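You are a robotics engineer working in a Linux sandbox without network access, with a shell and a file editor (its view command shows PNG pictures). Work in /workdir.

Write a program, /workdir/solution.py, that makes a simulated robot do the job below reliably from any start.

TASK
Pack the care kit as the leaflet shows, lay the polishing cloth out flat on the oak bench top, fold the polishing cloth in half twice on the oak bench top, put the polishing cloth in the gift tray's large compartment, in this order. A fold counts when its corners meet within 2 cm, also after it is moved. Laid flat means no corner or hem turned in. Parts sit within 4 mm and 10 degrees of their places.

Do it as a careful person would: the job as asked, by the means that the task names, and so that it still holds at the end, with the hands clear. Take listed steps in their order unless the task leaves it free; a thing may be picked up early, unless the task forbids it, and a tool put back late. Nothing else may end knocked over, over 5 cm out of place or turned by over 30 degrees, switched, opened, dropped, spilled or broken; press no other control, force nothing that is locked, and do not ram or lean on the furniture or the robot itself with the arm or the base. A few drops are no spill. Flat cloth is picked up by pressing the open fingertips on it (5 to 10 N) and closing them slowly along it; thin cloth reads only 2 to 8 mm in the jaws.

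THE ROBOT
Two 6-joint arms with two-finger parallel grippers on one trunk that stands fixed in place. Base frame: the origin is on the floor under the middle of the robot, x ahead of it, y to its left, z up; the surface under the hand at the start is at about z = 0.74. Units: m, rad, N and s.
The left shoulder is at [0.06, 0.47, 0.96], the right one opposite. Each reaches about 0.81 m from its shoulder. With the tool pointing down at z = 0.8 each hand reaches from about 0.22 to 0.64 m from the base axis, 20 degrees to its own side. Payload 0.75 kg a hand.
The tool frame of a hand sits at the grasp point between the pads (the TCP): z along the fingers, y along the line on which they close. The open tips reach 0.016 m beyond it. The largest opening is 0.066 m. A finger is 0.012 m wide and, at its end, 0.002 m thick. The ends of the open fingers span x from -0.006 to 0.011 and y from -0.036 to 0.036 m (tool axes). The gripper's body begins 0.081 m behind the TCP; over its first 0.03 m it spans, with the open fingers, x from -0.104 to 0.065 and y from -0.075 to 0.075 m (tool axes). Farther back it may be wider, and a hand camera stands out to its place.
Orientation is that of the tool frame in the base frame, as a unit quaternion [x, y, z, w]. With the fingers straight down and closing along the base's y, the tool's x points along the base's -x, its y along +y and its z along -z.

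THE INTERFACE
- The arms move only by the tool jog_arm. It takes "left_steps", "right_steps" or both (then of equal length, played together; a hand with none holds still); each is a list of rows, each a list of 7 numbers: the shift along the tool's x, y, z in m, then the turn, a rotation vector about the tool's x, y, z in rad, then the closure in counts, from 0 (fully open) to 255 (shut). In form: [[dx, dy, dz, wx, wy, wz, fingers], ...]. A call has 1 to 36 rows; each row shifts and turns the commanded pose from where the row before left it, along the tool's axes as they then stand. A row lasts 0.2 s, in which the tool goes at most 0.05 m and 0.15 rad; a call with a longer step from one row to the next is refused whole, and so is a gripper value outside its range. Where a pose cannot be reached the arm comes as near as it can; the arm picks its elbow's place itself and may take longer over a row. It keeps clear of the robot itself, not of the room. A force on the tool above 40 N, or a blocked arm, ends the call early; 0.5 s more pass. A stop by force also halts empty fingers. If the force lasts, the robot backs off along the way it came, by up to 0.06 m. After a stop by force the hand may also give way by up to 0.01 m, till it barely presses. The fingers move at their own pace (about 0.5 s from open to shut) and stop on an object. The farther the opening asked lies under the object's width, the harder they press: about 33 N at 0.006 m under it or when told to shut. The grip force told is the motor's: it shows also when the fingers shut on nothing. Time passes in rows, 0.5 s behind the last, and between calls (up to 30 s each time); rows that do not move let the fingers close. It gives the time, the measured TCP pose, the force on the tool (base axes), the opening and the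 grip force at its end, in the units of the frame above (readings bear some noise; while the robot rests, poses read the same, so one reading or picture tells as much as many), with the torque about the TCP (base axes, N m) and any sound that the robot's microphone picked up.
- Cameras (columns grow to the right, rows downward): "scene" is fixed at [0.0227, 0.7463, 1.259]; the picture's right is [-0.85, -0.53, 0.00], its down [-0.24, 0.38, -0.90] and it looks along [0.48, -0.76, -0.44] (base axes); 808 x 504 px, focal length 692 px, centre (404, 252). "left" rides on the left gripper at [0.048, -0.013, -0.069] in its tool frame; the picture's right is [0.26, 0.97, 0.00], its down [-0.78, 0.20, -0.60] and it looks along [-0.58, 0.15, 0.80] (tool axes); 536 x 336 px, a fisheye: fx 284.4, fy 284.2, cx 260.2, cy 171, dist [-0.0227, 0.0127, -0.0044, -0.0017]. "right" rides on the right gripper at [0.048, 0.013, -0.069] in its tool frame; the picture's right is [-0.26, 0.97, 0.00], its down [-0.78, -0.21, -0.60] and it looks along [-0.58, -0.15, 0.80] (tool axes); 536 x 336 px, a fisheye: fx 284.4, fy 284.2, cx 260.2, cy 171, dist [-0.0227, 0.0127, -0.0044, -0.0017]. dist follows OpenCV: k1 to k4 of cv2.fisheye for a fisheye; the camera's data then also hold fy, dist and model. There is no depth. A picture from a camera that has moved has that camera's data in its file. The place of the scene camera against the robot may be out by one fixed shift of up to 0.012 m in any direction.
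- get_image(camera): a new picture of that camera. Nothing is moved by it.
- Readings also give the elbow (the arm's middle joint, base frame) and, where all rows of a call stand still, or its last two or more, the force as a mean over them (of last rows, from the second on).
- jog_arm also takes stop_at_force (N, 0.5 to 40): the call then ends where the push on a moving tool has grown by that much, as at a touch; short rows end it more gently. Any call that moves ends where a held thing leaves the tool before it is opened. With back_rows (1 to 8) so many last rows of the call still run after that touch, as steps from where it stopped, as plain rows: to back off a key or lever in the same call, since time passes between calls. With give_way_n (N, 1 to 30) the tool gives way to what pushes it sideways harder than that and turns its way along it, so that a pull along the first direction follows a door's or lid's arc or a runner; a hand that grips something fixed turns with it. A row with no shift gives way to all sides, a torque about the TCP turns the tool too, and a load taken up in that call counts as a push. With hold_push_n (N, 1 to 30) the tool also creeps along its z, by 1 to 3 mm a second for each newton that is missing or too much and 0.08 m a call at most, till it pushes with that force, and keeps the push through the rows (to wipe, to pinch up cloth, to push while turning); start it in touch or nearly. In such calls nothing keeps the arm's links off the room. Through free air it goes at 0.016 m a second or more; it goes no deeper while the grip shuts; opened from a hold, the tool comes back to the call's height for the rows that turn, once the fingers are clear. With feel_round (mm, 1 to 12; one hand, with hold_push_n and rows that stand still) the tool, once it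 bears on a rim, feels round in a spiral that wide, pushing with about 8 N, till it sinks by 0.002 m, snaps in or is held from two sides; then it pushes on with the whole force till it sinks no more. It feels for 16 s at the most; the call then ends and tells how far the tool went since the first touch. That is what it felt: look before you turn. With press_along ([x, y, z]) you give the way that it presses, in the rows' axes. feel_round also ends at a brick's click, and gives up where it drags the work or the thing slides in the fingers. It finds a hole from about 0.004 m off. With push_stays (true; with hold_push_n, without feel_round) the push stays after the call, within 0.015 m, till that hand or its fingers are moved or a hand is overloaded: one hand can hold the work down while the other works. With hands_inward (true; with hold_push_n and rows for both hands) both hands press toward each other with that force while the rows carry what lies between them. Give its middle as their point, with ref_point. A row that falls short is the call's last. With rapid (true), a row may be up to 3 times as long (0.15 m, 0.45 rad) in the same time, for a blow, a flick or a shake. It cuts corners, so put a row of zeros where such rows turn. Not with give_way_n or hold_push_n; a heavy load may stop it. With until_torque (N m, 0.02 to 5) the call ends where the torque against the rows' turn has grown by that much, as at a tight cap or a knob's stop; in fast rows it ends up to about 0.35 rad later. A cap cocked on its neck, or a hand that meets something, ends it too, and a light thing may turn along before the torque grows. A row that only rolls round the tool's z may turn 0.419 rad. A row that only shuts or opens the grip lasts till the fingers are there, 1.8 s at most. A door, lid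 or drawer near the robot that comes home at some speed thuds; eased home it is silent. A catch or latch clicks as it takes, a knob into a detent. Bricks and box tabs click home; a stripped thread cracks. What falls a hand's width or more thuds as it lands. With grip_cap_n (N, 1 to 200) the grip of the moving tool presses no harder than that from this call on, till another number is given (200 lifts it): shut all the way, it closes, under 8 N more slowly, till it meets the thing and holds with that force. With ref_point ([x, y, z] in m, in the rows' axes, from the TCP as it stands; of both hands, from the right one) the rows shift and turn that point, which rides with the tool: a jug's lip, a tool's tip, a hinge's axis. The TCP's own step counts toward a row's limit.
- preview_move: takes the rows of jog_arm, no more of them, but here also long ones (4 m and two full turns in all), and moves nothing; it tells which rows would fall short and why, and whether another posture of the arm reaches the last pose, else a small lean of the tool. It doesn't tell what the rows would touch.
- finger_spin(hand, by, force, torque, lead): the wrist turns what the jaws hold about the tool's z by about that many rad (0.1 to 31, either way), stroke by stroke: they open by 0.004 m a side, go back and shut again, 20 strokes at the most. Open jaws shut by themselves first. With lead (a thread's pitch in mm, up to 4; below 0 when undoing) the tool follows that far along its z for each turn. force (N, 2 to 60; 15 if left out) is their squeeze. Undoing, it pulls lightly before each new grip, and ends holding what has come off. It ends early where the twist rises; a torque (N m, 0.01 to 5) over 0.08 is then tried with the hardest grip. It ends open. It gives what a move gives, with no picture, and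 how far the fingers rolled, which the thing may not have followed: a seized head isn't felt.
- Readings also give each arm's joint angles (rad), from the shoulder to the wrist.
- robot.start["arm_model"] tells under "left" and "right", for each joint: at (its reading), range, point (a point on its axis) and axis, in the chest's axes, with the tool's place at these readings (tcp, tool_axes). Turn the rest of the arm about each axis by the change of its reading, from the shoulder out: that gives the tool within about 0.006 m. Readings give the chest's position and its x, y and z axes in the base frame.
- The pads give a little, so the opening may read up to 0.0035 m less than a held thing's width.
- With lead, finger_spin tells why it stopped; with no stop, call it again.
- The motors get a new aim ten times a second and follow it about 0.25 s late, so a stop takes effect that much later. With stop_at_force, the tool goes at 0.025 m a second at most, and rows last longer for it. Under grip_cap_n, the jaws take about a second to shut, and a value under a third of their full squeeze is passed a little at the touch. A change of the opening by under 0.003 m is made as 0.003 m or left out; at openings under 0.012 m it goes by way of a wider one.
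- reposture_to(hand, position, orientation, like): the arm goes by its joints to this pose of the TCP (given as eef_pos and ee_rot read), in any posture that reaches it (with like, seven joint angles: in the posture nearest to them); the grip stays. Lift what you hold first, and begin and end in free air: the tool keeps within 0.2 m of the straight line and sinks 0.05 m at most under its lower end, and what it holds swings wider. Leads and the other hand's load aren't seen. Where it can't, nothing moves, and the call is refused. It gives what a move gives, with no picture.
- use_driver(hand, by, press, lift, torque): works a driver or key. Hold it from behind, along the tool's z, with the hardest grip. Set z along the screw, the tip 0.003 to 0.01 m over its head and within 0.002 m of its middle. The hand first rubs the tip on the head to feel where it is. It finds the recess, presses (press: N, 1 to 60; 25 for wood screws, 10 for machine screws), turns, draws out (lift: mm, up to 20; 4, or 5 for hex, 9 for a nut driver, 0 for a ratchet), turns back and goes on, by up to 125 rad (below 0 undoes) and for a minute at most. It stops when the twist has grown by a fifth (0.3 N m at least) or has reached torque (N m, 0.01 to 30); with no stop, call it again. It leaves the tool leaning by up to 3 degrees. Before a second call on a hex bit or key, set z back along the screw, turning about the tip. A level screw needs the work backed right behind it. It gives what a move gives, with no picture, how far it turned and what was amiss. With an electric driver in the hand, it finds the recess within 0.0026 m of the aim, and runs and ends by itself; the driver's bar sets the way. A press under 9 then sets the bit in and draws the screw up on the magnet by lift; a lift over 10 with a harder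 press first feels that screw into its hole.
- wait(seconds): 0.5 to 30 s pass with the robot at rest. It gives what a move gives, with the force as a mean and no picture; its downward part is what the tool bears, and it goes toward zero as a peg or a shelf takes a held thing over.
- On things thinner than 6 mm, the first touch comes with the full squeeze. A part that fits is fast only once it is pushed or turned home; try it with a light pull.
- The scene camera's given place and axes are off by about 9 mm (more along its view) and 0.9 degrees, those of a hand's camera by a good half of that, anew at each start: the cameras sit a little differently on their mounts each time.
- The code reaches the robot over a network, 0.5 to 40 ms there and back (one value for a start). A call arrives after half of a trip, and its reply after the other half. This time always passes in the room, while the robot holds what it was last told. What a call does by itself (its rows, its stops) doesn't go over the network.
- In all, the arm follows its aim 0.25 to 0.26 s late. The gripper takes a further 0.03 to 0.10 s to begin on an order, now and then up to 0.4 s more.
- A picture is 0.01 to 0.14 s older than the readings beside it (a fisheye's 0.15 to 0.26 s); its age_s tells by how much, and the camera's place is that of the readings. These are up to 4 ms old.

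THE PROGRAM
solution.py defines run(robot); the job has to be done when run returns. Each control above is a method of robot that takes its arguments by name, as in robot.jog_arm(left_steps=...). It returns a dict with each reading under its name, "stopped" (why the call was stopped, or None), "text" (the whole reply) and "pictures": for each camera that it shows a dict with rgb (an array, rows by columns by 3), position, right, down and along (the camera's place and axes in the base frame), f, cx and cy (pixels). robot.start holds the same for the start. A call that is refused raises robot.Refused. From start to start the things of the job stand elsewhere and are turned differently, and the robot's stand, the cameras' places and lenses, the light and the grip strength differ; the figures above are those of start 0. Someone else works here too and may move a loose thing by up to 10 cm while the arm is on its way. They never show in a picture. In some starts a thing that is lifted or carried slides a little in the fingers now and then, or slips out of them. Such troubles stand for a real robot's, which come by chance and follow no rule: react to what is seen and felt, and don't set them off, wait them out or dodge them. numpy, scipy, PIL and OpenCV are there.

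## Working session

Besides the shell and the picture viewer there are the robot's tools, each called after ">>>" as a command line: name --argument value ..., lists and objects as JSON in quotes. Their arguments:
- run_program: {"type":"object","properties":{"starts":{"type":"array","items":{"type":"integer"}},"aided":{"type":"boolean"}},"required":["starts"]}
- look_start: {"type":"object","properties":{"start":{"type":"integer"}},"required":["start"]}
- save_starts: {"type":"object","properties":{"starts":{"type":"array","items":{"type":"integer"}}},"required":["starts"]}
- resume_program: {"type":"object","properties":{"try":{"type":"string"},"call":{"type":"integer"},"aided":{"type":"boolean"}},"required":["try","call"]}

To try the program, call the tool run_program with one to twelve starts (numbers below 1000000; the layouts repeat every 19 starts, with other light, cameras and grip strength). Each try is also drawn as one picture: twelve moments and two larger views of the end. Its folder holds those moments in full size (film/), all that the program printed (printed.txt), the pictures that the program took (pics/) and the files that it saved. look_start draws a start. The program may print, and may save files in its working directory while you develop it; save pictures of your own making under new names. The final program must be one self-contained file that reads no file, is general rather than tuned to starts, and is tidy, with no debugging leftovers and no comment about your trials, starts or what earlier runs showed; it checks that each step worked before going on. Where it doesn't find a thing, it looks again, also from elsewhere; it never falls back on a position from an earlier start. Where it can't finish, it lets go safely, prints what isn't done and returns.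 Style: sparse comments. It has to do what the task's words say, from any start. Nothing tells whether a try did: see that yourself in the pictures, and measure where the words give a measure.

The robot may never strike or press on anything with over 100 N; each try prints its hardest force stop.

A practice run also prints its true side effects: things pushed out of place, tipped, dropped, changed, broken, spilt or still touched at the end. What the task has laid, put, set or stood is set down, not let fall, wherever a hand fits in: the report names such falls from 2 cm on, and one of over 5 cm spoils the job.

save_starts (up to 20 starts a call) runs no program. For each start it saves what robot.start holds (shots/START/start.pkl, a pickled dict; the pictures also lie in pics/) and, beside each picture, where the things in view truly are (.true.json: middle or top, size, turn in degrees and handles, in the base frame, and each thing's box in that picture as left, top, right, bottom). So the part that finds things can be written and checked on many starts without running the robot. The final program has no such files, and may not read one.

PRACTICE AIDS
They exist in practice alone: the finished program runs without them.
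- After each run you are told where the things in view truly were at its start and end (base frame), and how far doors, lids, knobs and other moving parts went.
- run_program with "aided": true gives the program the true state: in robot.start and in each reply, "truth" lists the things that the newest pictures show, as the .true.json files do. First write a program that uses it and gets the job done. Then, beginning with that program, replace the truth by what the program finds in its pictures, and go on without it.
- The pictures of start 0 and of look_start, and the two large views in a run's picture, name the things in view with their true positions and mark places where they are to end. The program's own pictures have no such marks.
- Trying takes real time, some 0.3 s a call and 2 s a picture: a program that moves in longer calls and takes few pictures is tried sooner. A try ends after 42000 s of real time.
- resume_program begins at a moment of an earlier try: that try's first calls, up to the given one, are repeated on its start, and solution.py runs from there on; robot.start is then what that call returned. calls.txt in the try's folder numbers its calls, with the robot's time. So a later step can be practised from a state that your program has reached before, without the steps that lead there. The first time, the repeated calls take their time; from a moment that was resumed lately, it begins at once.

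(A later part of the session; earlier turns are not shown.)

View /workdir/tmp/sc0.png

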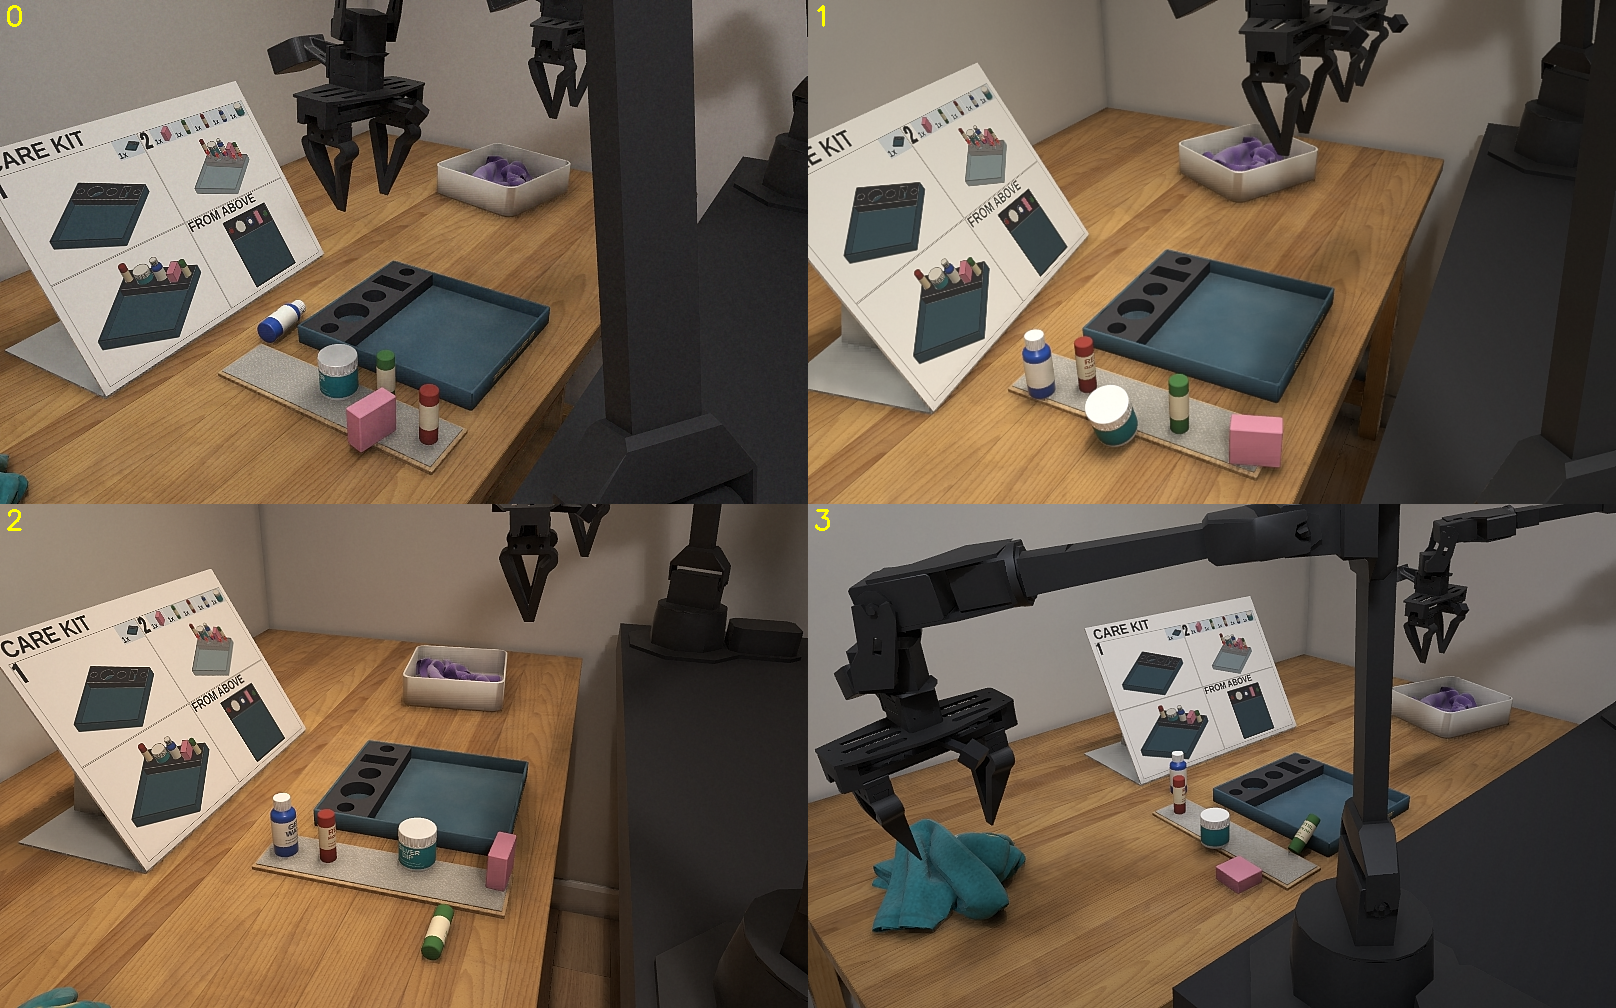

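View /workdir/tmp/sc1.png

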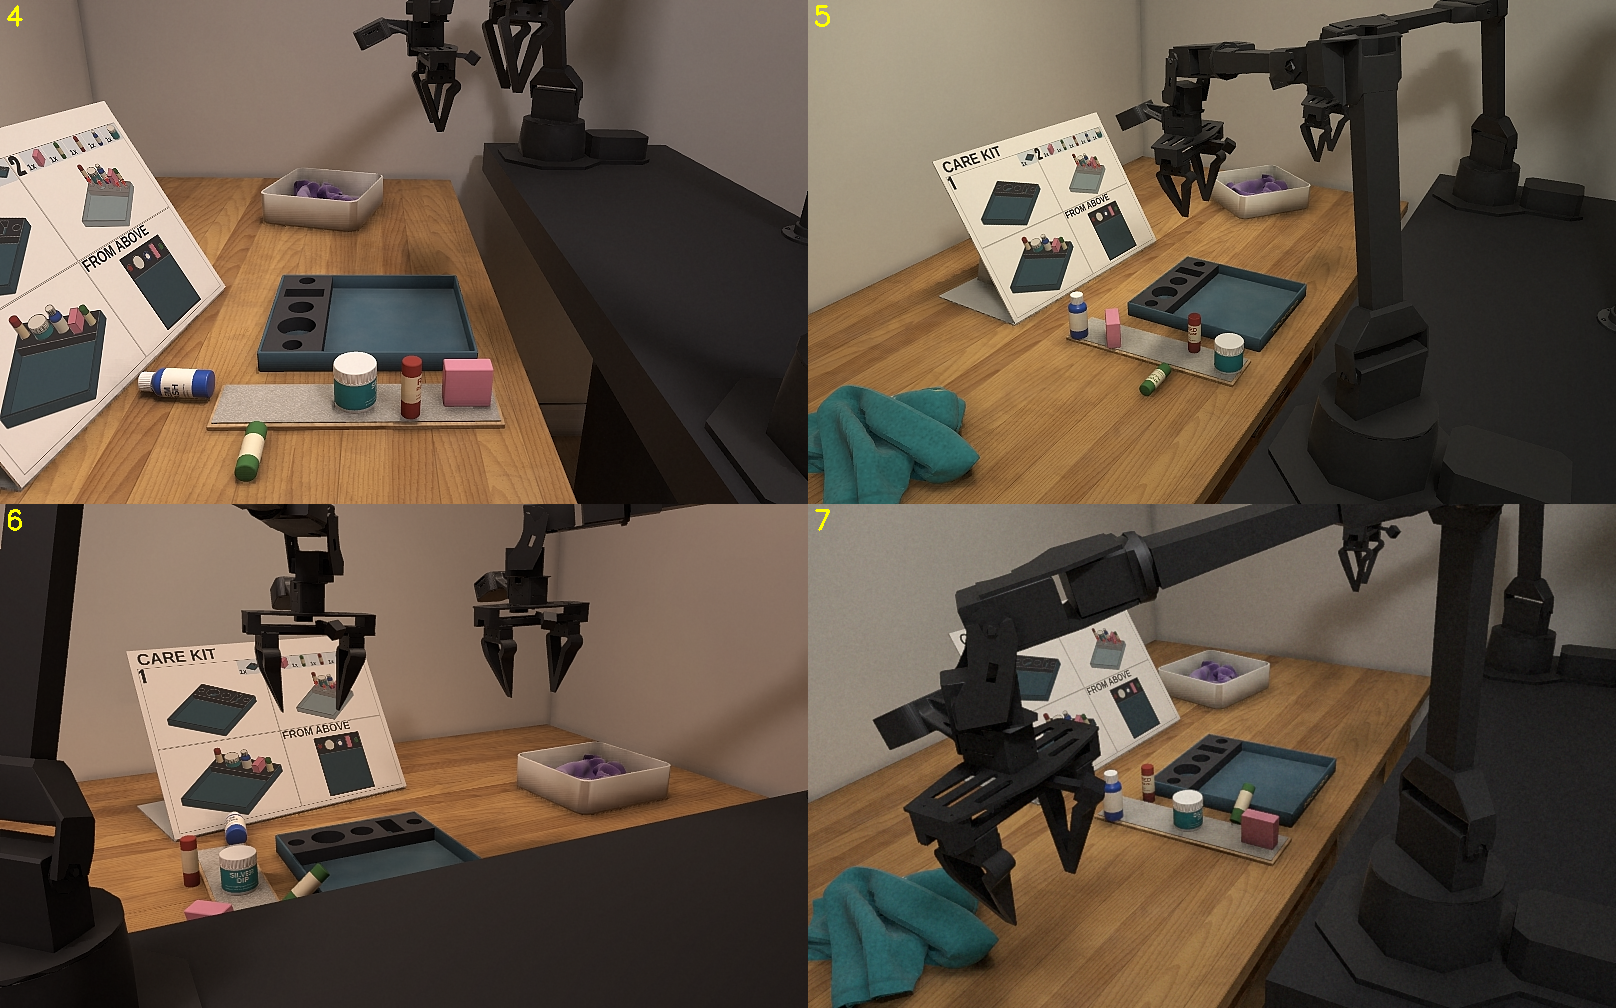

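View /workdir/tmp/sc2.png

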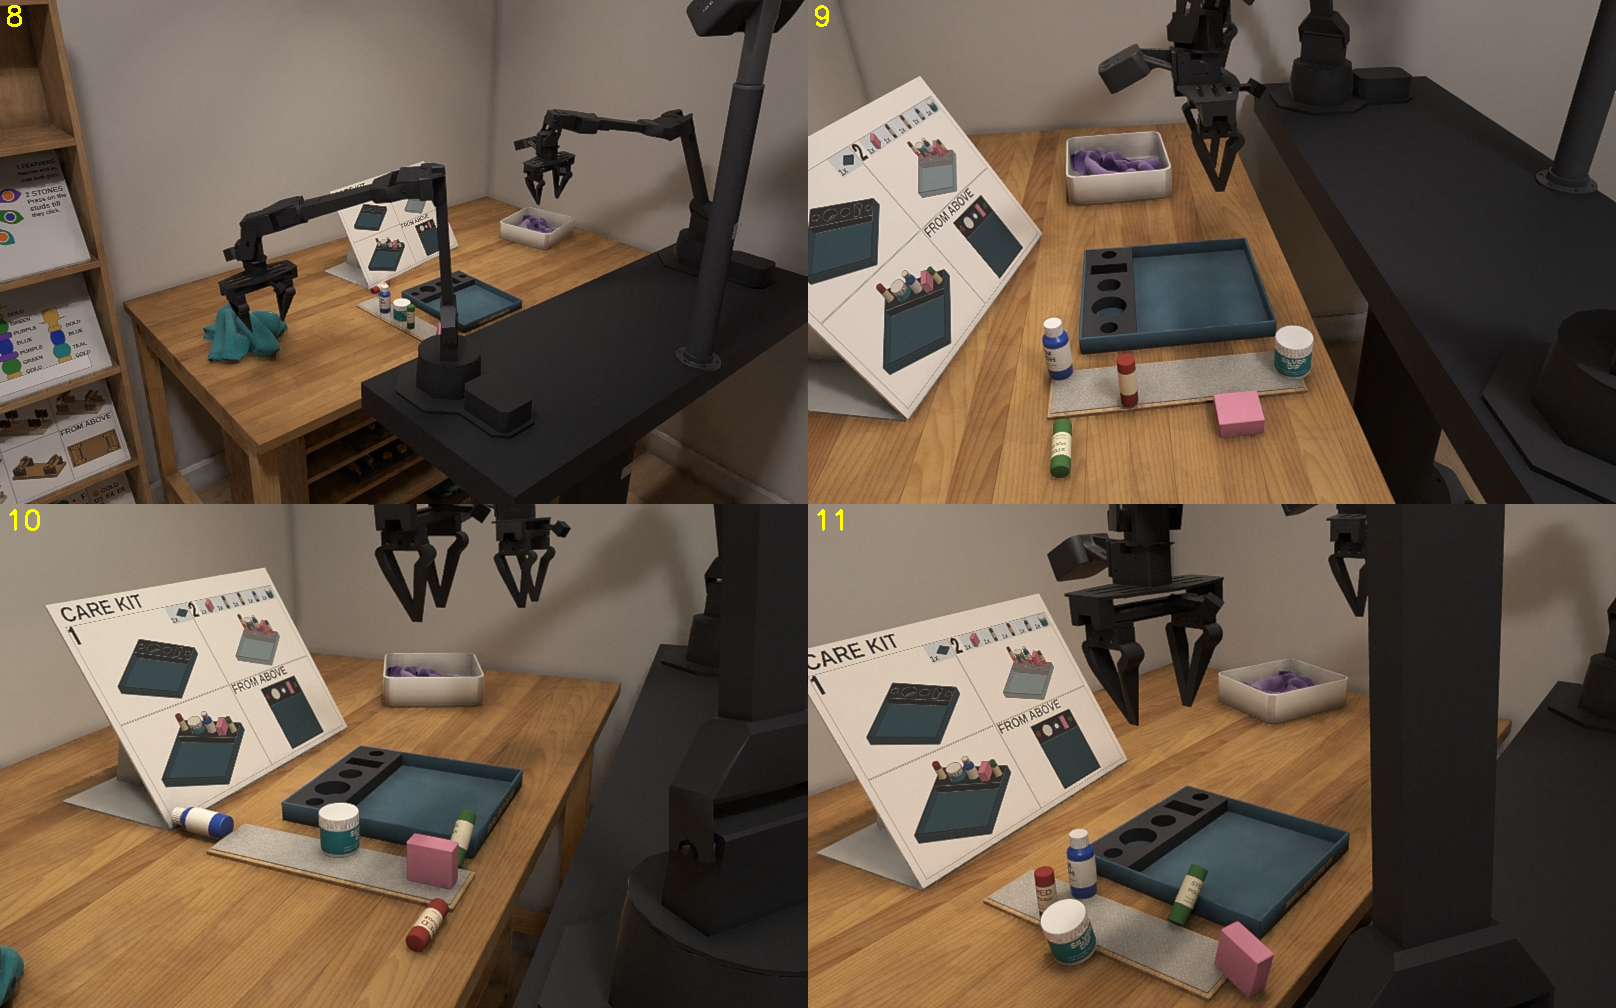

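View /workdir/tmp/sc3.png

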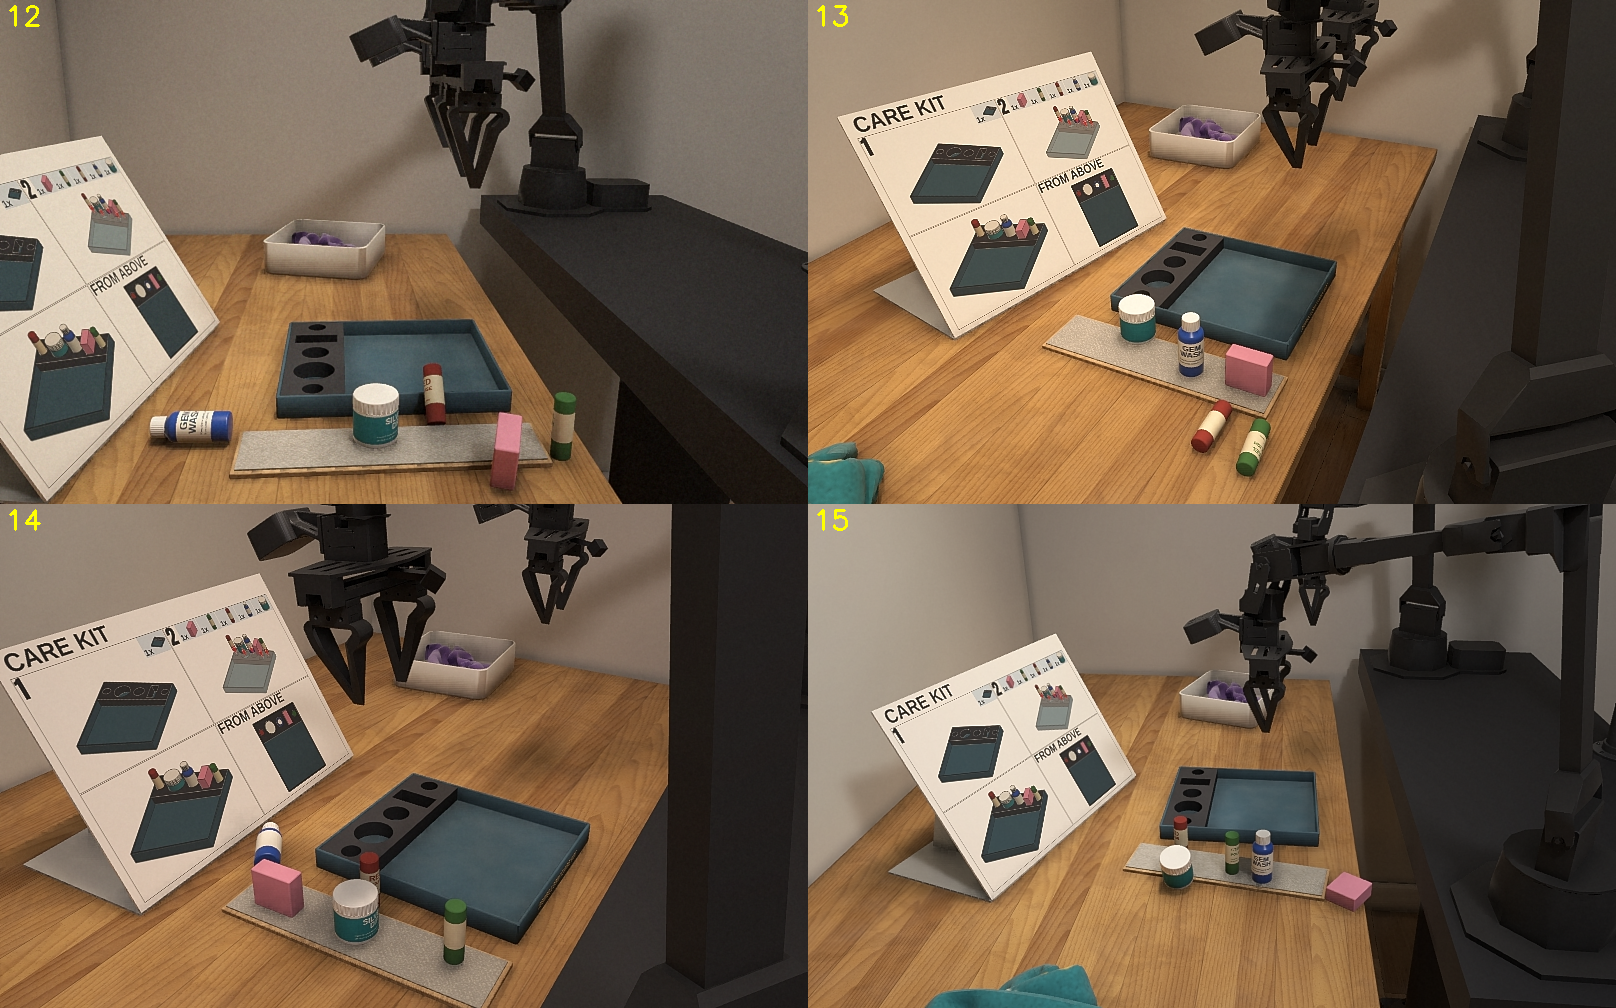

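View /workdir/tmp/sc4.png

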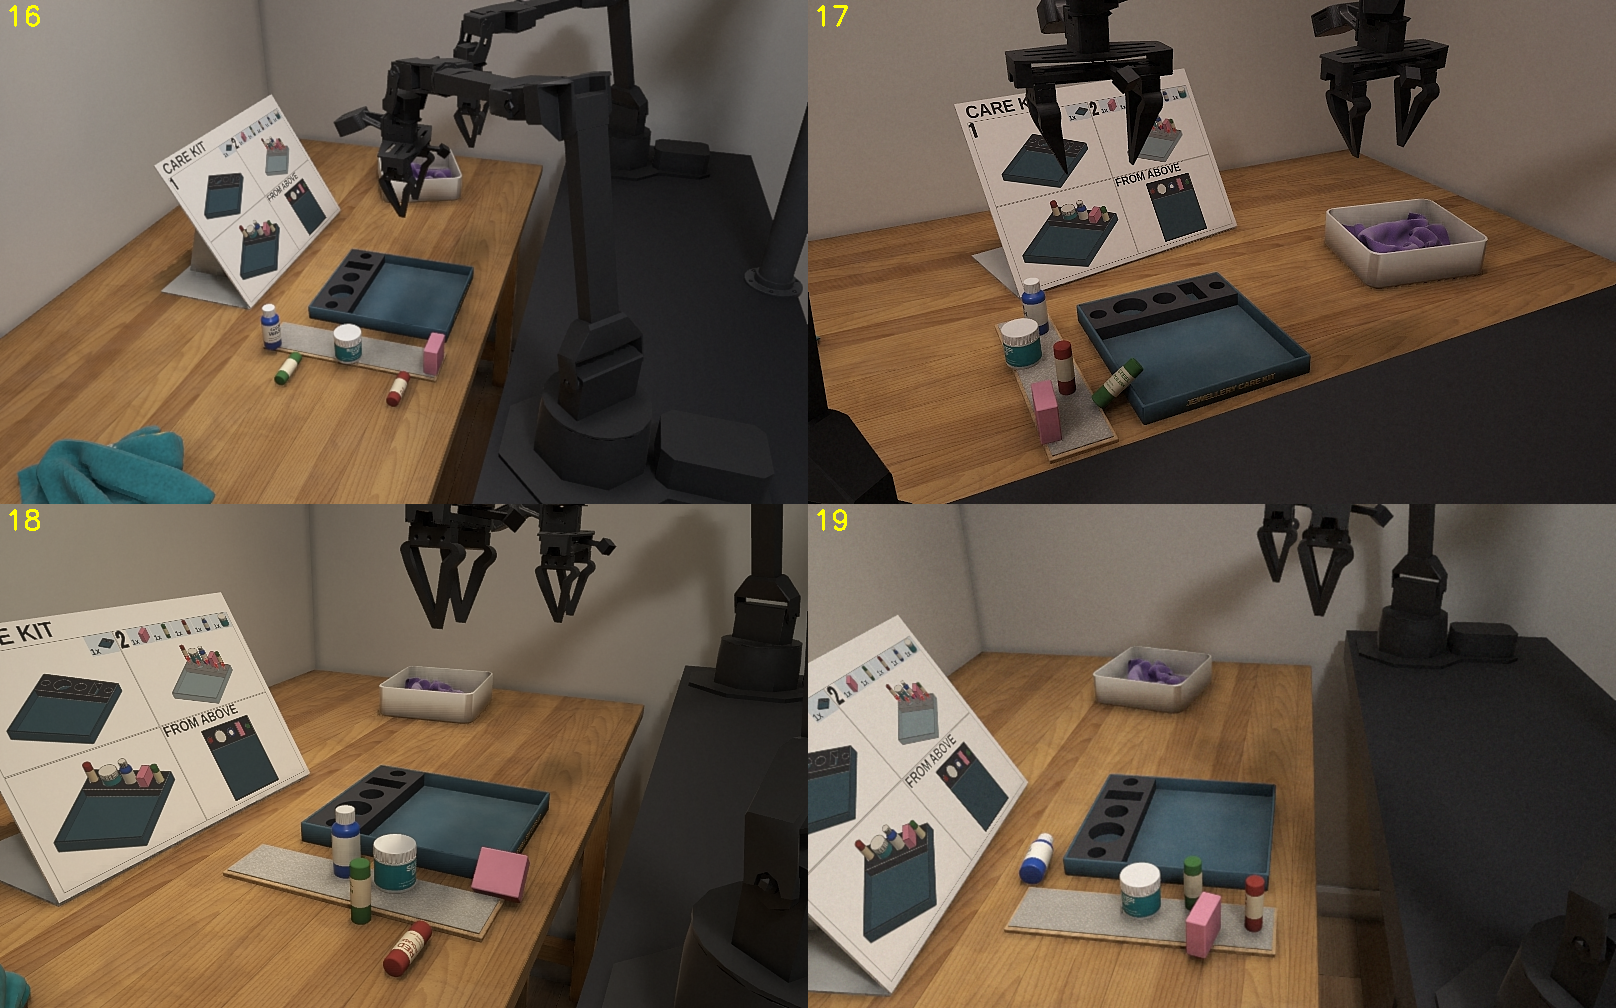

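```bash
cd /workdir; python3 -c "
import json,pickle
for i in range(20):
    th={}
    for c in ['scene','left','right']:
        for t in json.load(open(f'shots/{i}/pics/000_{c}.true.json'))['things']: th[t['name']]=t
    d=pickle.load(open(f'shots/{i}/start.pkl','rb'))
    print('==',i,d['left_eef_pos'],d['right_eef_pos'],d['chest position'],d['pictures']['scene']['position'])
    print('  '+' | '.join(f\"{n.split()[0][:5]}{n.split()[-1][:4]} {t.get('centre',t.get('top'))} {t.get('yaw',t.get('lies_open'))}\"+(' T%d'%t['tilt'] if t.get('tilt') else '') for n,t in th.items() if 'compart' not in n))
"
```

```text
== 0 [0.4211, 0.2257, 0.9929] [0.3408, -0.0955, 1.0252] [0.0001, -0.0, 0.96] [0.0227 0.7463 1.259 ]
  silvejar [0.445, 0.251, 0.772] 136.0 | gembott [0.594, 0.18, 0.755] -173.0 T90 | rougestic [0.316, 0.266, 0.78] 77.0 | polisstic [0.387, 0.24, 0.78] 2.0 | buffibloc [0.367, 0.295, 0.771] 167.0 | polisclot [0.572, -0.428, 0.759] 0.4 | oaktop [0.645, 0.085, 0.74] -90.0 | careboar [0.44, 0.265, 0.744] -90.0 | gifttray [0.43, 0.085, 0.753] -90.0 | careleaf [0.77, 0.198, 0.873] -87.0
== 1 [0.3169, 0.1585, 1.0443] [0.331, -0.126, 1.0119] [-0.0002, -0.0001, 0.96] [0.1259 0.7491 1.264 ]
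  silvejar [0.44, 0.313, 0.769] 39.0 T18 | gembott [0.545, 0.292, 0.786] 25.0 | rougestic [0.502, 0.267, 0.78] -91.0 | polisstic [0.381, 0.28, 0.78] 82.0 | buffibloc [0.295, 0.286, 0.771] -71.0 | polisclot [0.577, -0.387, 0.759] 0.41 | oaktop [0.645, 0.085, 0.74] -90.0 | gifttray [0.43, 0.085, 0.753] -90.0 | careboar [0.435, 0.267, 0.744] -91.0 | smallbask [0.574, -0.384, 0.77] -119.0
== 2 [0.3143, 0.1632, 1.0502] [0.2663, -0.1148, 1.0714] [-0.0002, -0.0, 0.9598] [0.2454 0.8296 1.2164]
  silvejar [0.404, 0.24, 0.772] 163.0 | gembott [0.562, 0.265, 0.786] -90.0 | rougestic [0.507, 0.265, 0.78] -90.0 | polisstic [0.352, 0.351, 0.75] -180.0 T90 | buffibloc [0.305, 0.242, 0.771] -4.0 | polisclot [0.484, -0.341, 0.759] 0.41 | oaktop [0.645, 0.085, 0.74] -90.0 | gifttray [0.43, 0.085, 0.753] -90.0 | careboar [0.44, 0.265, 0.744] -90.0 | smallbask [0.48, -0.34, 0.77] -84.0
== 3 [0.313, 0.7315, 1.0083] [0.3794, -0.1746, 0.9759] [-0.0002, -0.0, 0.9602] [-0.2343  0.9236  1.3239]
  silvejar [0.446, 0.293, 0.772] 47.0 | gembott [0.625, 0.213, 0.778] 59.0 | rougestic [0.556, 0.27, 0.78] -42.0 | polisstic [0.342, 0.206, 0.77] -174.0 T52 | buffibloc [0.355, 0.333, 0.751] 110.0 T90 | polisclot [0.482, -0.459, 0.759] 0.4 | oaktop [0.645, 0.085, 0.74] -90.0 | gifttray [0.43, 0.085, 0.753] -90.0 | smallbask [0.479, -0.457, 0.77] -106.0 | tealt-sh [0.627, 0.63, 0.766] 0.2
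== 4 [0.2697, 0.1078, 1.0697] [0.337, -0.1071, 0.9803] [0.0001, -0.0001, 0.96] [0.4367 0.8524 1.1626]
  silvejar [0.443, 0.265, 0.772] -90.0 | gembott [0.636, 0.238, 0.755] 85.0 T90 | rougestic [0.386, 0.287, 0.78] -91.0 | polisstic [0.538, 0.344, 0.75] -180.0 T90 | buffibloc [0.326, 0.265, 0.771] -90.0 | polisclot [0.523, -0.386, 0.759] 0.4 | oaktop [0.645, 0.085, 0.74] -90.0 | gifttray [0.43, 0.085, 0.753] -90.0 | careboar [0.44, 0.265, 0.744] -90.0 | smallbask [0.52, -0.384, 0.77] -106.0
== 5 [0.4087, 0.2326, 0.9974] [0.3262, -0.1371, 0.9951] [0.0, -0.0, 0.9599] [-0.0587  1.0931  1.3598]
  silvejar [0.326, 0.266, 0.772] 96.0 | gembott [0.583, 0.298, 0.786] 19.0 | rougestic [0.394, 0.249, 0.78] 176.0 | polisstic [0.406, 0.348, 0.75] 2.0 T90 | buffibloc [0.524, 0.285, 0.771] 37.0 | polisclot [0.583, -0.443, 0.759] 0.41 | oaktop [0.645, 0.085, 0.74] -90.0 | careboar [0.453, 0.269, 0.744] -88.0 | gifttray [0.43, 0.085, 0.753] -90.0 | careleaf [0.785, 0.101, 0.873] -94.0
== 6 [0.3819, 0.1707, 0.982] [0.3365, -0.1086, 0.9834] [-0.0001, -0.0001, 0.9598] [-0.3921  0.4109  1.1353]
  silvejar [0.398, 0.268, 0.772] -91.0 | gembott [0.582, 0.235, 0.757] -102.0 T87 | rougestic [0.452, 0.318, 0.772] 114.0 | polisstic [0.323, 0.208, 0.768] 129.0 T50 | buffibloc [0.283, 0.32, 0.768] -52.0 T13 | polisclot [0.525, -0.379, 0.759] 0.4 | oaktop [0.595, 0.085, 0.74] -90.0 | gifttray [0.38, 0.085, 0.753] -90.0 | careboar [0.394, 0.268, 0.744] -91.0 | careleaf [0.736, 0.131, 0.873] -79.0 | smallbask [0.522, -0.378, 0.77] -88.0
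== 7 [0.3138, 0.7284, 0.9822] [0.3221, -0.148, 1.0549] [-0.0001, 0.0, 0.96] [-0.0039  1.0647  1.3016]
  silvejar [0.443, 0.265, 0.772] -90.0 | gembott [0.558, 0.294, 0.786] 25.0 | rougestic [0.544, 0.214, 0.772] -174.0 | polisstic [0.38, 0.206, 0.77] 6.0 T52 | buffibloc [0.326, 0.265, 0.771] -90.0 | polisclot [0.691, -0.315, 0.759] 0.4 | oaktop [0.645, 0.085, 0.74] -90.0 | tealt-sh [0.627, 0.63, 0.766] 0.2 | gifttray [0.43, 0.085, 0.753] -90.0
== 8 [0.3104, 0.7319, 0.9676] [0.281, -0.0706, 1.0618] [-0.0001, -0.0001, 0.9599] [-0.8115  1.2775  1.6464]
  silvejar [0.456, 0.273, 0.772] -86.0 | gembott [0.516, 0.283, 0.786] 179.0 | rougestic [0.637, 0.207, 0.75] -170.0 T90 | polisstic [0.403, 0.286, 0.78] 180.0 | buffibloc [0.294, 0.279, 0.769] -131.0 T14 | polisclot [0.633, -0.456, 0.759] 0.4 | oaktop [0.645, 0.085, 0.74] -90.0 | tealt-sh [0.627, 0.63, 0.766] 0.2 | gifttray [0.43, 0.085, 0.753] -90.0
== 9 [0.3817, 0.1694, 0.9794] [0.3417, -0.0923, 1.0299] [-0.0, 0.0, 0.9602] [0.4639 0.8408 1.2757]
  silvejar [0.3, 0.265, 0.772] 167.0 | gembott [0.578, 0.233, 0.786] 119.0 | rougestic [0.497, 0.294, 0.78] 12.0 | polisstic [0.57, 0.353, 0.75] 1.0 T90 | buffibloc [0.378, 0.333, 0.751] -90.0 T90 | polisclot [0.506, -0.325, 0.759] 0.4 | oaktop [0.645, 0.085, 0.74] -90.0 | gifttray [0.43, 0.085, 0.753] -90.0 | careboar [0.44, 0.265, 0.744] -90.0 | smallbask [0.502, -0.324, 0.77] -87.0 | careleaf [0.78, 0.054, 0.873] -105.0
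== 10 [0.3677, 0.1991, 1.0271] [0.3369, -0.1085, 0.9919] [0.0001, -0.0001, 0.96] [0.1063 0.839  1.1513]
  silvejar [0.447, 0.243, 0.772] -78.0 | gembott [0.627, 0.261, 0.756] 88.0 T88 | rougestic [0.301, 0.342, 0.75] 0.0 T90 | polisstic [0.315, 0.206, 0.77] 113.0 T49 | buffibloc [0.326, 0.265, 0.771] -90.0 | polisclot [0.592, -0.406, 0.759] 0.4 | oaktop [0.645, 0.085, 0.74] -90.0 | careboar [0.44, 0.265, 0.744] -90.0 | gifttray [0.43, 0.085, 0.753] -90.0
== 11 [0.383, 0.2397, 1.0003] [0.3369, -0.1083, 1.0386] [-0.0001, -0.0002, 0.9601] [0.0084 0.697  1.193 ]
  silvejar [0.448, 0.317, 0.768] -91.0 T14 | gembott [0.508, 0.237, 0.786] 137.0 | rougestic [0.498, 0.298, 0.78] -154.0 | polisstic [0.386, 0.204, 0.771] -105.0 T49 | buffibloc [0.285, 0.256, 0.768] -104.0 T12 | polisclot [0.662, -0.487, 0.759] 0.41 | oaktop [0.645, 0.085, 0.74] -90.0 | careboar [0.448, 0.265, 0.744] -88.0 | gifttray [0.43, 0.085, 0.753] -90.0
== 12 [0.3657, 0.2028, 1.0114] [0.3398, -0.0994, 1.0062] [0.0001, -0.0001, 0.96] [0.497  0.8348 1.0954]
  silvejar [0.455, 0.251, 0.772] -118.0 | gembott [0.636, 0.231, 0.755] -93.0 T90 | rougestic [0.391, 0.206, 0.769] 108.0 T47 | polisstic [0.277, 0.283, 0.772] 47.0 | buffibloc [0.34, 0.315, 0.768] -17.0 T12 | polisclot [0.513, -0.402, 0.759] 0.41 | oaktop [0.645, 0.085, 0.74] -90.0 | careboar [0.44, 0.265, 0.744] -90.0 | gifttray [0.43, 0.085, 0.753] -90.0 | smallbask [0.51, -0.4, 0.77] -105.0
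== 13 [0.3251, 0.1401, 1.0001] [0.3383, -0.1049, 1.0063] [-0.0002, -0.0001, 0.96] [0.1211 0.8046 1.2543]
  silvejar [0.489, 0.235, 0.772] 81.0 | gembott [0.398, 0.267, 0.786] -148.0 | rougestic [0.336, 0.341, 0.75] 180.0 T90 | polisstic [0.285, 0.35, 0.75] 6.0 T90 | buffibloc [0.326, 0.265, 0.771] -90.0 | polisclot [0.705, -0.418, 0.759] 0.4 | oaktop [0.645, 0.085, 0.74] -90.0 | gifttray [0.43, 0.085, 0.753] -90.0 | careboar [0.44, 0.265, 0.744] -90.0
== 14 [0.3889, 0.2259, 1.0107] [0.3792, -0.1753, 0.9874] [0.0, 0.0, 0.9601] [0.0772 0.6932 1.2259]
  silvejar [0.396, 0.267, 0.772] -87.0 | gembott [0.567, 0.206, 0.755] 38.0 T90 | rougestic [0.412, 0.22, 0.772] -92.0 | polisstic [0.295, 0.251, 0.78] 23.0 | buffibloc [0.489, 0.278, 0.771] -87.0 | polisclot [0.67, -0.454, 0.759] 0.39 | oaktop [0.595, 0.085, 0.74] -90.0 | careboar [0.393, 0.267, 0.744] -87.0 | gifttray [0.38, 0.085, 0.753] -90.0 | careleaf [0.716, 0.157, 0.873] -87.0
== 15 [0.3904, 0.24, 0.9824] [0.3228, -0.147, 1.032] [0.0002, 0.0, 0.96] [0.369  1.1519 1.3483]
  silvejar [0.51, 0.313, 0.769] 91.0 T17 | gembott [0.389, 0.298, 0.786] 175.0 | rougestic [0.514, 0.249, 0.78] 118.0 | polisstic [0.433, 0.285, 0.78] -125.0 | buffibloc [0.267, 0.323, 0.751] -74.0 T90 | polisclot [0.49, -0.396, 0.759] 0.4 | oaktop [0.645, 0.085, 0.74] -90.0 | careboar [0.443, 0.276, 0.744] -99.0 | gifttray [0.43, 0.085, 0.753] -90.0 | smallbask [0.487, -0.394, 0.77] -108.0 | careleaf [0.792, 0.153, 0.873] -107.0
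== 16 [0.3805, 0.1735, 0.9908] [0.3348, -0.1134, 1.0029] [-0.0001, -0.0003, 0.96] [0.0972 1.1048 1.4529]
  silvejar [0.446, 0.282, 0.772] -124.0 | gembott [0.578, 0.291, 0.786] -110.0 | rougestic [0.343, 0.338, 0.75] 179.0 T90 | polisstic [0.526, 0.342, 0.75] 180.0 T90 | buffibloc [0.306, 0.265, 0.771] 180.0 | polisclot [0.532, -0.412, 0.759] 0.4 | oaktop [0.645, 0.085, 0.74] -90.0 | gifttray [0.43, 0.085, 0.753] -90.0 | careboar [0.444, 0.26, 0.744] -90.0 | smallbask [0.528, -0.413, 0.77] -67.0 | careleaf [0.76, -0.011, 0.873] -91.0
== 17 [0.363, 0.2088, 1.0394] [0.3306, -0.126, 1.0197] [0.0001, 0.0, 0.96] [-0.2712  0.3942  1.2526]
  silvejar [0.481, 0.285, 0.772] -170.0 | gembott [0.542, 0.253, 0.786] 158.0 | rougestic [0.394, 0.254, 0.78] 77.0 | polisstic [0.351, 0.206, 0.77] -150.0 T54 | buffibloc [0.337, 0.291, 0.771] -96.0 | polisclot [0.512, -0.339, 0.759] 0.4 | oaktop [0.645, 0.085, 0.74] -90.0 | careboar [0.44, 0.265, 0.744] -90.0 | gifttray [0.43, 0.085, 0.753] -90.0 | smallbask [0.509, -0.337, 0.77] -102.0
== 18 [0.3626, 0.2095, 1.035] [0.3274, -0.134, 0.9953] [0.0, 0.0001, 0.96] [0.1255 0.8368 1.1259]
  silvejar [0.404, 0.25, 0.772] -83.0 | gembott [0.462, 0.25, 0.786] 39.0 | rougestic [0.344, 0.35, 0.75] -1.0 T90 | polisstic [0.411, 0.314, 0.772] 106.0 | buffibloc [0.3, 0.213, 0.764] 91.0 T45 | polisclot [0.632, -0.434, 0.759] 0.41 | oaktop [0.645, 0.085, 0.74] -90.0 | careboar [0.44, 0.265, 0.744] -90.0 | gifttray [0.43, 0.085, 0.753] -90.0
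== 19 [0.2634, 0.122, 1.0834] [0.3228, -0.146, 1.0586] [0.0, -0.0, 0.9598] [0.2883 0.8155 1.2513]
  silvejar [0.445, 0.251, 0.772] 136.0 | gembott [0.594, 0.18, 0.755] -173.0 T90 | rougestic [0.316, 0.266, 0.78] 77.0 | polisstic [0.387, 0.24, 0.78] 2.0 | buffibloc [0.367, 0.295, 0.771] 167.0 | polisclot [0.572, -0.428, 0.759] 0.4 | oaktop [0.645, 0.085, 0.74] -90.0 | gifttray [0.43, 0.085, 0.753] -90.0 | careboar [0.44, 0.265, 0.744] -90.0
```

```bash
cd /workdir; python3 -c "
import json,pickle
seen={}
for i in range(19):
    for c in ['scene','left','right']:
        for t in json.load(open(f'shots/{i}/pics/000_{c}.true.json'))['things']:
            if t['name'] not in seen: seen[t['name']]=t
for n in seen:
    if n in('small basket','teal t-shirt') or 'bask' in n or 'shirt' in n: print(seen[n])
print(list(seen))
for i in range(20):
    d=pickle.load(open(f'shots/{i}/start.pkl','rb'))
    print(i,[(c,p['f'],p['cx'],p['cy'],p.get('dist'),p['rgb'].shape) for c,p in d['pictures'].items() if c!='right'])
"
cat > solution.py <<'E'
import os,time,sys
import numpy as np
def run(robot):
    print(os.getcwd(), sys.version, os.cpu_count())
    print([a for a in dir(robot) if not a.startswith('_')])
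    print(robot.start.keys())
    print(robot.start.get('truth'))
    t=time.time()
    r=robot.jog_arm(left_steps=[[0,0,0.01,0,0,0,0]]*5)
    print(time.time()-t, r.keys(), r['text'], list(r['pictures']))
    t=time.time()
    r=robot.get_image(camera='left')
    print(time.time()-t, r.keys(), r['text'], list(r['pictures']))
    t=time.time()
    r=robot.preview_move(left_steps=[[-0.5,0,0.01,0,0,0,0]])
    print(time.time()-t, r.keys(), r['text'])
    t=time.time()
    r=robot.wait(seconds=5)
    print(time.time()-t, r.keys(), r['text'])
    t=time.time()
    r=robot.reposture_to(hand='right',position=[0.5,-0.4,0.95],orientation=[0,1,0,0])
    print(time.time()-t, r.keys(), r['text'])
    r=robot.get_image(camera='right')
    print(r.get('truth'))
E
```

```text
{'name': 'small basket', 'centre': [0.574, -0.384, 0.77], 'size': [0.2, 0.19, 0.06], 'yaw': -119.0, 'tilt': 0, 'foot_top_z': [0.74, 0.8], 'box': [371, 124, 510, 203]}
{'name': 'teal t-shirt', 'centre': [0.627, 0.63, 0.766], 'corners': [[0.493, 0.623, 0.77], [0.662, 0.516, 0.743], [0.776, 0.643, 0.748], [0.593, 0.754, 0.746]], 'top_z': 0.821, 'own_corners': [[0.604, 0.685, 0.746], [0.651, 0.66, 0.742], [0.593, 0.621, 0.741], [0.773, 0.632, 0.747]], 'lies_open': 0.2, 'neck': [0.665, 0.591, 0.742], 'box': [64, 315, 218, 428]}
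['silver dip jar', 'gem wash bottle', 'rouge stick', 'polish stick', 'buffing block', 'polishing cloth', 'oak bench top', "gift tray's large compartment", 'care goods board', 'gift tray', 'care kit leaflet', 'small basket', 'teal t-shirt']
0 [('scene', 692.4, 404.0, 252.0, None, (504, 808, 3)), ('left', 284.4, 260.2, 171.0, array([-0.0227,  0.0127, -0.0044, -0.0017]), (336, 536, 3))]
1 [('scene', 692.4, 404.0, 252.0, None, (504, 808, 3)), ('left', 284.4, 260.2, 171.0, array([-0.0227,  0.0127, -0.0044, -0.0017]), (336, 536, 3))]
2 [('scene', 637.9, 404.0, 252.0, None, (504, 808, 3)), ('left', 284.4, 260.2, 171.0, array([-0.0227,  0.0127, -0.0044, -0.0017]), (336, 536, 3))]
3 [('scene', 692.4, 404.0, 252.0, None, (504, 808, 3)), ('left', 284.4, 260.2, 171.0, array([-0.0227,  0.0127, -0.0044, -0.0017]), (336, 536, 3))]
4 [('scene', 650.3, 404.0, 252.0, None, (504, 808, 3)), ('left', 284.4, 260.2, 171.0, array([-0.0227,  0.0127, -0.0044, -0.0017]), (336, 536, 3))]
5 [('scene', 692.4, 404.0, 252.0, None, (504, 808, 3)), ('left', 284.4, 260.2, 171.0, array([-0.0227,  0.0127, -0.0044, -0.0017]), (336, 536, 3))]
6 [('scene', 692.4, 404.0, 252.0, None, (504, 808, 3)), ('left', 284.4, 260.2, 171.0, array([-0.0227,  0.0127, -0.0044, -0.0017]), (336, 536, 3))]
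7 [('scene', 692.4, 404.0, 252.0, None, (504, 808, 3)), ('left', 284.4, 260.2, 171.0, array([-0.0227,  0.0127, -0.0044, -0.0017]), (336, 536, 3))]
8 [('scene', 692.4, 404.0, 252.0, None, (504, 808, 3)), ('left', 284.4, 260.2, 171.0, array([-0.0227,  0.0127, -0.0044, -0.0017]), (336, 536, 3))]
9 [('scene', 633.7, 404.0, 252.0, None, (504, 808, 3)), ('left', 284.4, 260.2, 171.0, array([-0.0227,  0.0127, -0.0044, -0.0017]), (336, 536, 3))]
10 [('scene', 692.4, 404.0, 252.0, None, (504, 808, 3)), ('left', 284.4, 260.2, 171.0, array([-0.0227,  0.0127, -0.0044, -0.0017]), (336, 536, 3))]
11 [('scene', 692.4, 404.0, 252.0, None, (504, 808, 3)), ('left', 284.4, 260.2, 171.0, array([-0.0227,  0.0127, -0.0044, -0.0017]), (336, 536, 3))]
12 [('scene', 681.4, 404.0, 252.0, None, (504, 808, 3)), ('left', 284.4, 260.2, 171.0, array([-0.0227,  0.0127, -0.0044, -0.0017]), (336, 536, 3))]
13 [('scene', 659.7, 404.0, 252.0, None, (504, 808, 3)), ('left', 284.4, 260.2, 171.0, array([-0.0227,  0.0127, -0.0044, -0.0017]), (336, 536, 3))]
14 [('scene', 692.4, 404.0, 252.0, None, (504, 808, 3)), ('left', 284.4, 260.2, 171.0, array([-0.0227,  0.0127, -0.0044, -0.0017]), (336, 536, 3))]
15 [('scene', 692.4, 404.0, 252.0, None, (504, 808, 3)), ('left', 284.4, 260.2, 171.0, array([-0.0227,  0.0127, -0.0044, -0.0017]), (336, 536, 3))]
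16 [('scene', 692.4, 404.0, 252.0, None, (504, 808, 3)), ('left', 284.4, 260.2, 171.0, array([-0.0227,  0.0127, -0.0044, -0.0017]), (336, 536, 3))]
17 [('scene', 692.4, 404.0, 252.0, None, (504, 808, 3)), ('left', 284.4, 260.2, 171.0, array([-0.0227,  0.0127, -0.0044, -0.0017]), (336, 536, 3))]
18 [('scene', 686.0, 404.0, 252.0, None, (504, 808, 3)), ('left', 284.4, 260.2, 171.0, array([-0.0227,  0.0127, -0.0044, -0.0017]), (336, 536, 3))]
19 [('scene', 655.9, 404.0, 252.0, None, (504, 808, 3)), ('left', 284.4, 260.2, 171.0, array([-0.0227,  0.0127, -0.0044, -0.0017]), (336, 536, 3))]
```

>>> run_program --starts '[0]' --aided true

```text
start 0: the program ran to its end; ended at 9 s after 6 calls; force stops 0; side effects: none; picture: runs/002_start0/film.png
truly, at the start (base frame, m): silver dip jar middle [0.445, 0.251, 0.772], turned 136.0 degrees; gem wash bottle middle [0.594, 0.18, 0.755], turned -173.0 degrees; rouge stick middle [0.316, 0.266, 0.78], turned 77.0 degrees; polish stick middle [0.387, 0.24, 0.78], turned 2.0 degrees; buffing block middle [0.367, 0.295, 0.771], turned 167.0 degrees; polishing cloth middle [0.572, -0.428, 0.759], its own corners [[0.676, -0.353, 0.781], [0.496, -0.334, 0.745], [0.464, -0.491, 0.745], [0.646, -0.5, 0.747]], 40% lying open; oak bench top top [0.645, 0.085, 0.74], turned -90.0 degrees; gift tray's large compartment top [0.396, 0.085, 0.745], turned -90.0 degrees; care goods board middle [0.44, 0.265, 0.744], turned -90.0 degrees; gift tray middle [0.43, 0.085, 0.753], turned -90.0 degrees; care kit leaflet middle [0.77, 0.198, 0.873], turned -87.0 degrees
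truly, at the end (base frame, m): silver dip jar middle [0.445, 0.251, 0.772], turned 136.0 degrees; gem wash bottle middle [0.594, 0.18, 0.755], turned -173.0 degrees; rouge stick middle [0.316, 0.266, 0.78], turned 77.0 degrees; polish stick middle [0.387, 0.24, 0.78], turned 2.0 degrees; buffing block middle [0.367, 0.295, 0.771], turned 167.0 degrees; polishing cloth middle [0.572, -0.428, 0.759], its own corners [[0.676, -0.353, 0.781], [0.496, -0.334, 0.745], [0.464, -0.491, 0.745], [0.646, -0.5, 0.747]], 40% lying open; oak bench top top [0.645, 0.085, 0.74], turned -90.0 degrees; gift tray's large compartment top [0.396, 0.085, 0.745], turned -90.0 degrees; small basket middle [0.569, -0.426, 0.77], turned -102.0 degrees; care goods board middle [0.44, 0.265, 0.744], turned -90.0 degrees; gift tray middle [0.43, 0.085, 0.753], turned -90.0 degrees; care kit leaflet middle [0.77, 0.198, 0.873], turned -87.0 degrees
left_eef_pos: [0.4214, 0.2248, 0.9511]
left_ee_rot: [0.001, 1.0, 0.0, 0.001]
left_ft_force: [1.0, -1.2, 5.7]
left_ft_torque: [0.16, 0.27, -0.02]
left_width: 0.066
left_grasp_force: 0.2
left_joint angles: [0.597, 0.305, 0.0, 1.527, 0.0, 1.311, 0.593]
left_elbow: [0.1819, 0.3871, 1.2279]
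right_eef_pos: [0.4987, -0.3988, 0.9325]
right_ee_rot: [0.001, 1.0, -0.003, -0.023]
right_ft_force: [17.7, 3.8, 0.8]
right_ft_torque: [0.01, 0.32, -0.05]
right_width: 0.066
right_grasp_force: 0.1
right_joint angles: [0.161, 0.377, 0.0, 1.48, 0.0, 1.33, 0.162]
right_elbow: [0.2241, -0.4431, 1.2171]
chest position: [0.0001, -0.0, 0.96]
chest axes: [[1.0, -0.0001, 0.0], [0.0001, 1.0, 0.0], [0.0, 0.0, 1.0]]
[{'name': 'silver dip jar', 'centre': [0.445, 0.251, 0.772], 'size': [0.044, 0.044, 0.048], 'yaw': 136.0, 'tilt': 0, 'foot_top_z': [0.748, 0.796]}, {'name': 'gem wash bottle', 'centre': [0.594, 0.18, 0.755], 'size': [0.03, 0.03, 0.076], 'yaw': -173.0, 'tilt': 90, 'foot_top_z': [0.738, 0.772]}, {'name': 'rouge stick', 'centre': [0.316, 0.266, 0.78], 'size': [0.02, 0.02, 0.064], 'yaw': 77.0, 'tilt': 0, 'foot_top_z': [0.748, 0.812]}, {'name': 'polish stick', 'centre': [0.387, 0.24, 0.78], 'size': [0.02, 0.02, 0.064], 'yaw': 2.0, 'tilt': 0, 'foot_top_z': [0.748, 0.812]}, {'name': 'buffing block', 'centre': [0.367, 0.295, 0.771], 'size': [0.022, 0.05, 0.046], 'yaw': 167.0, 'tilt': 0, 'foot_top_z': [0.748, 0.794]}, {'name': 'polishing cloth', 'centre': [0.572, -0.428, 0.759], 'corners': [[0.464, -0.491, 0.745], [0.63, -0.525, 0.757], [0.676, -0.353, 0.781], [0.496, -0.334, 0.745]], 'top_z': 0.784, 'own_corners': [[0.676, -0.353, 0.781], [0.496, -0.334, 0.745], [0.464, -0.491, 0.745], [0.646, -0.5, 0.747]], 'lies_open': 0.4}, {'name': 'oak bench top', 'top': [0.645, 0.085, 0.74], 'size': [1.42, 0.78], 'yaw': -90.0}, {'name': "gift tray's large compartment", 'top': [0.396, 0.085, 0.745], 'size': [0.21, 0.175], 'yaw': -90.0}, {'name': 'small basket', 'centre': [0.569, -0.426, 0.77], 'size': [0.2, 0.19, 0.06], 'yaw': -102.0, 'tilt': 0, 'foot_top_z': [0.74, 0.8]}, {'name': 'care goods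 board', 'centre': [0.44, 0.265, 0.744], 'size': [0.075, 0.3, 0.008], 'yaw': -90.0, 'tilt': 0, 'foot_top_z': [0.74, 0.748]}, {'name': 'gift tray', 'centre': [0.43, 0.085, 0.753], 'size': [0.22, 0.254, 0.026], 'yaw': -90.0, 'tilt': 0, 'foot_top_z': [0.74, 0.766]}, {'name': 'care kit leaflet', 'centre': [0.77, 0.198, 0.873], 'size': [0.42, 0.193, 0.265], 'yaw': -87.0, 'tilt': 0, 'foot_top_z': [0.74, 1.005]}]
```

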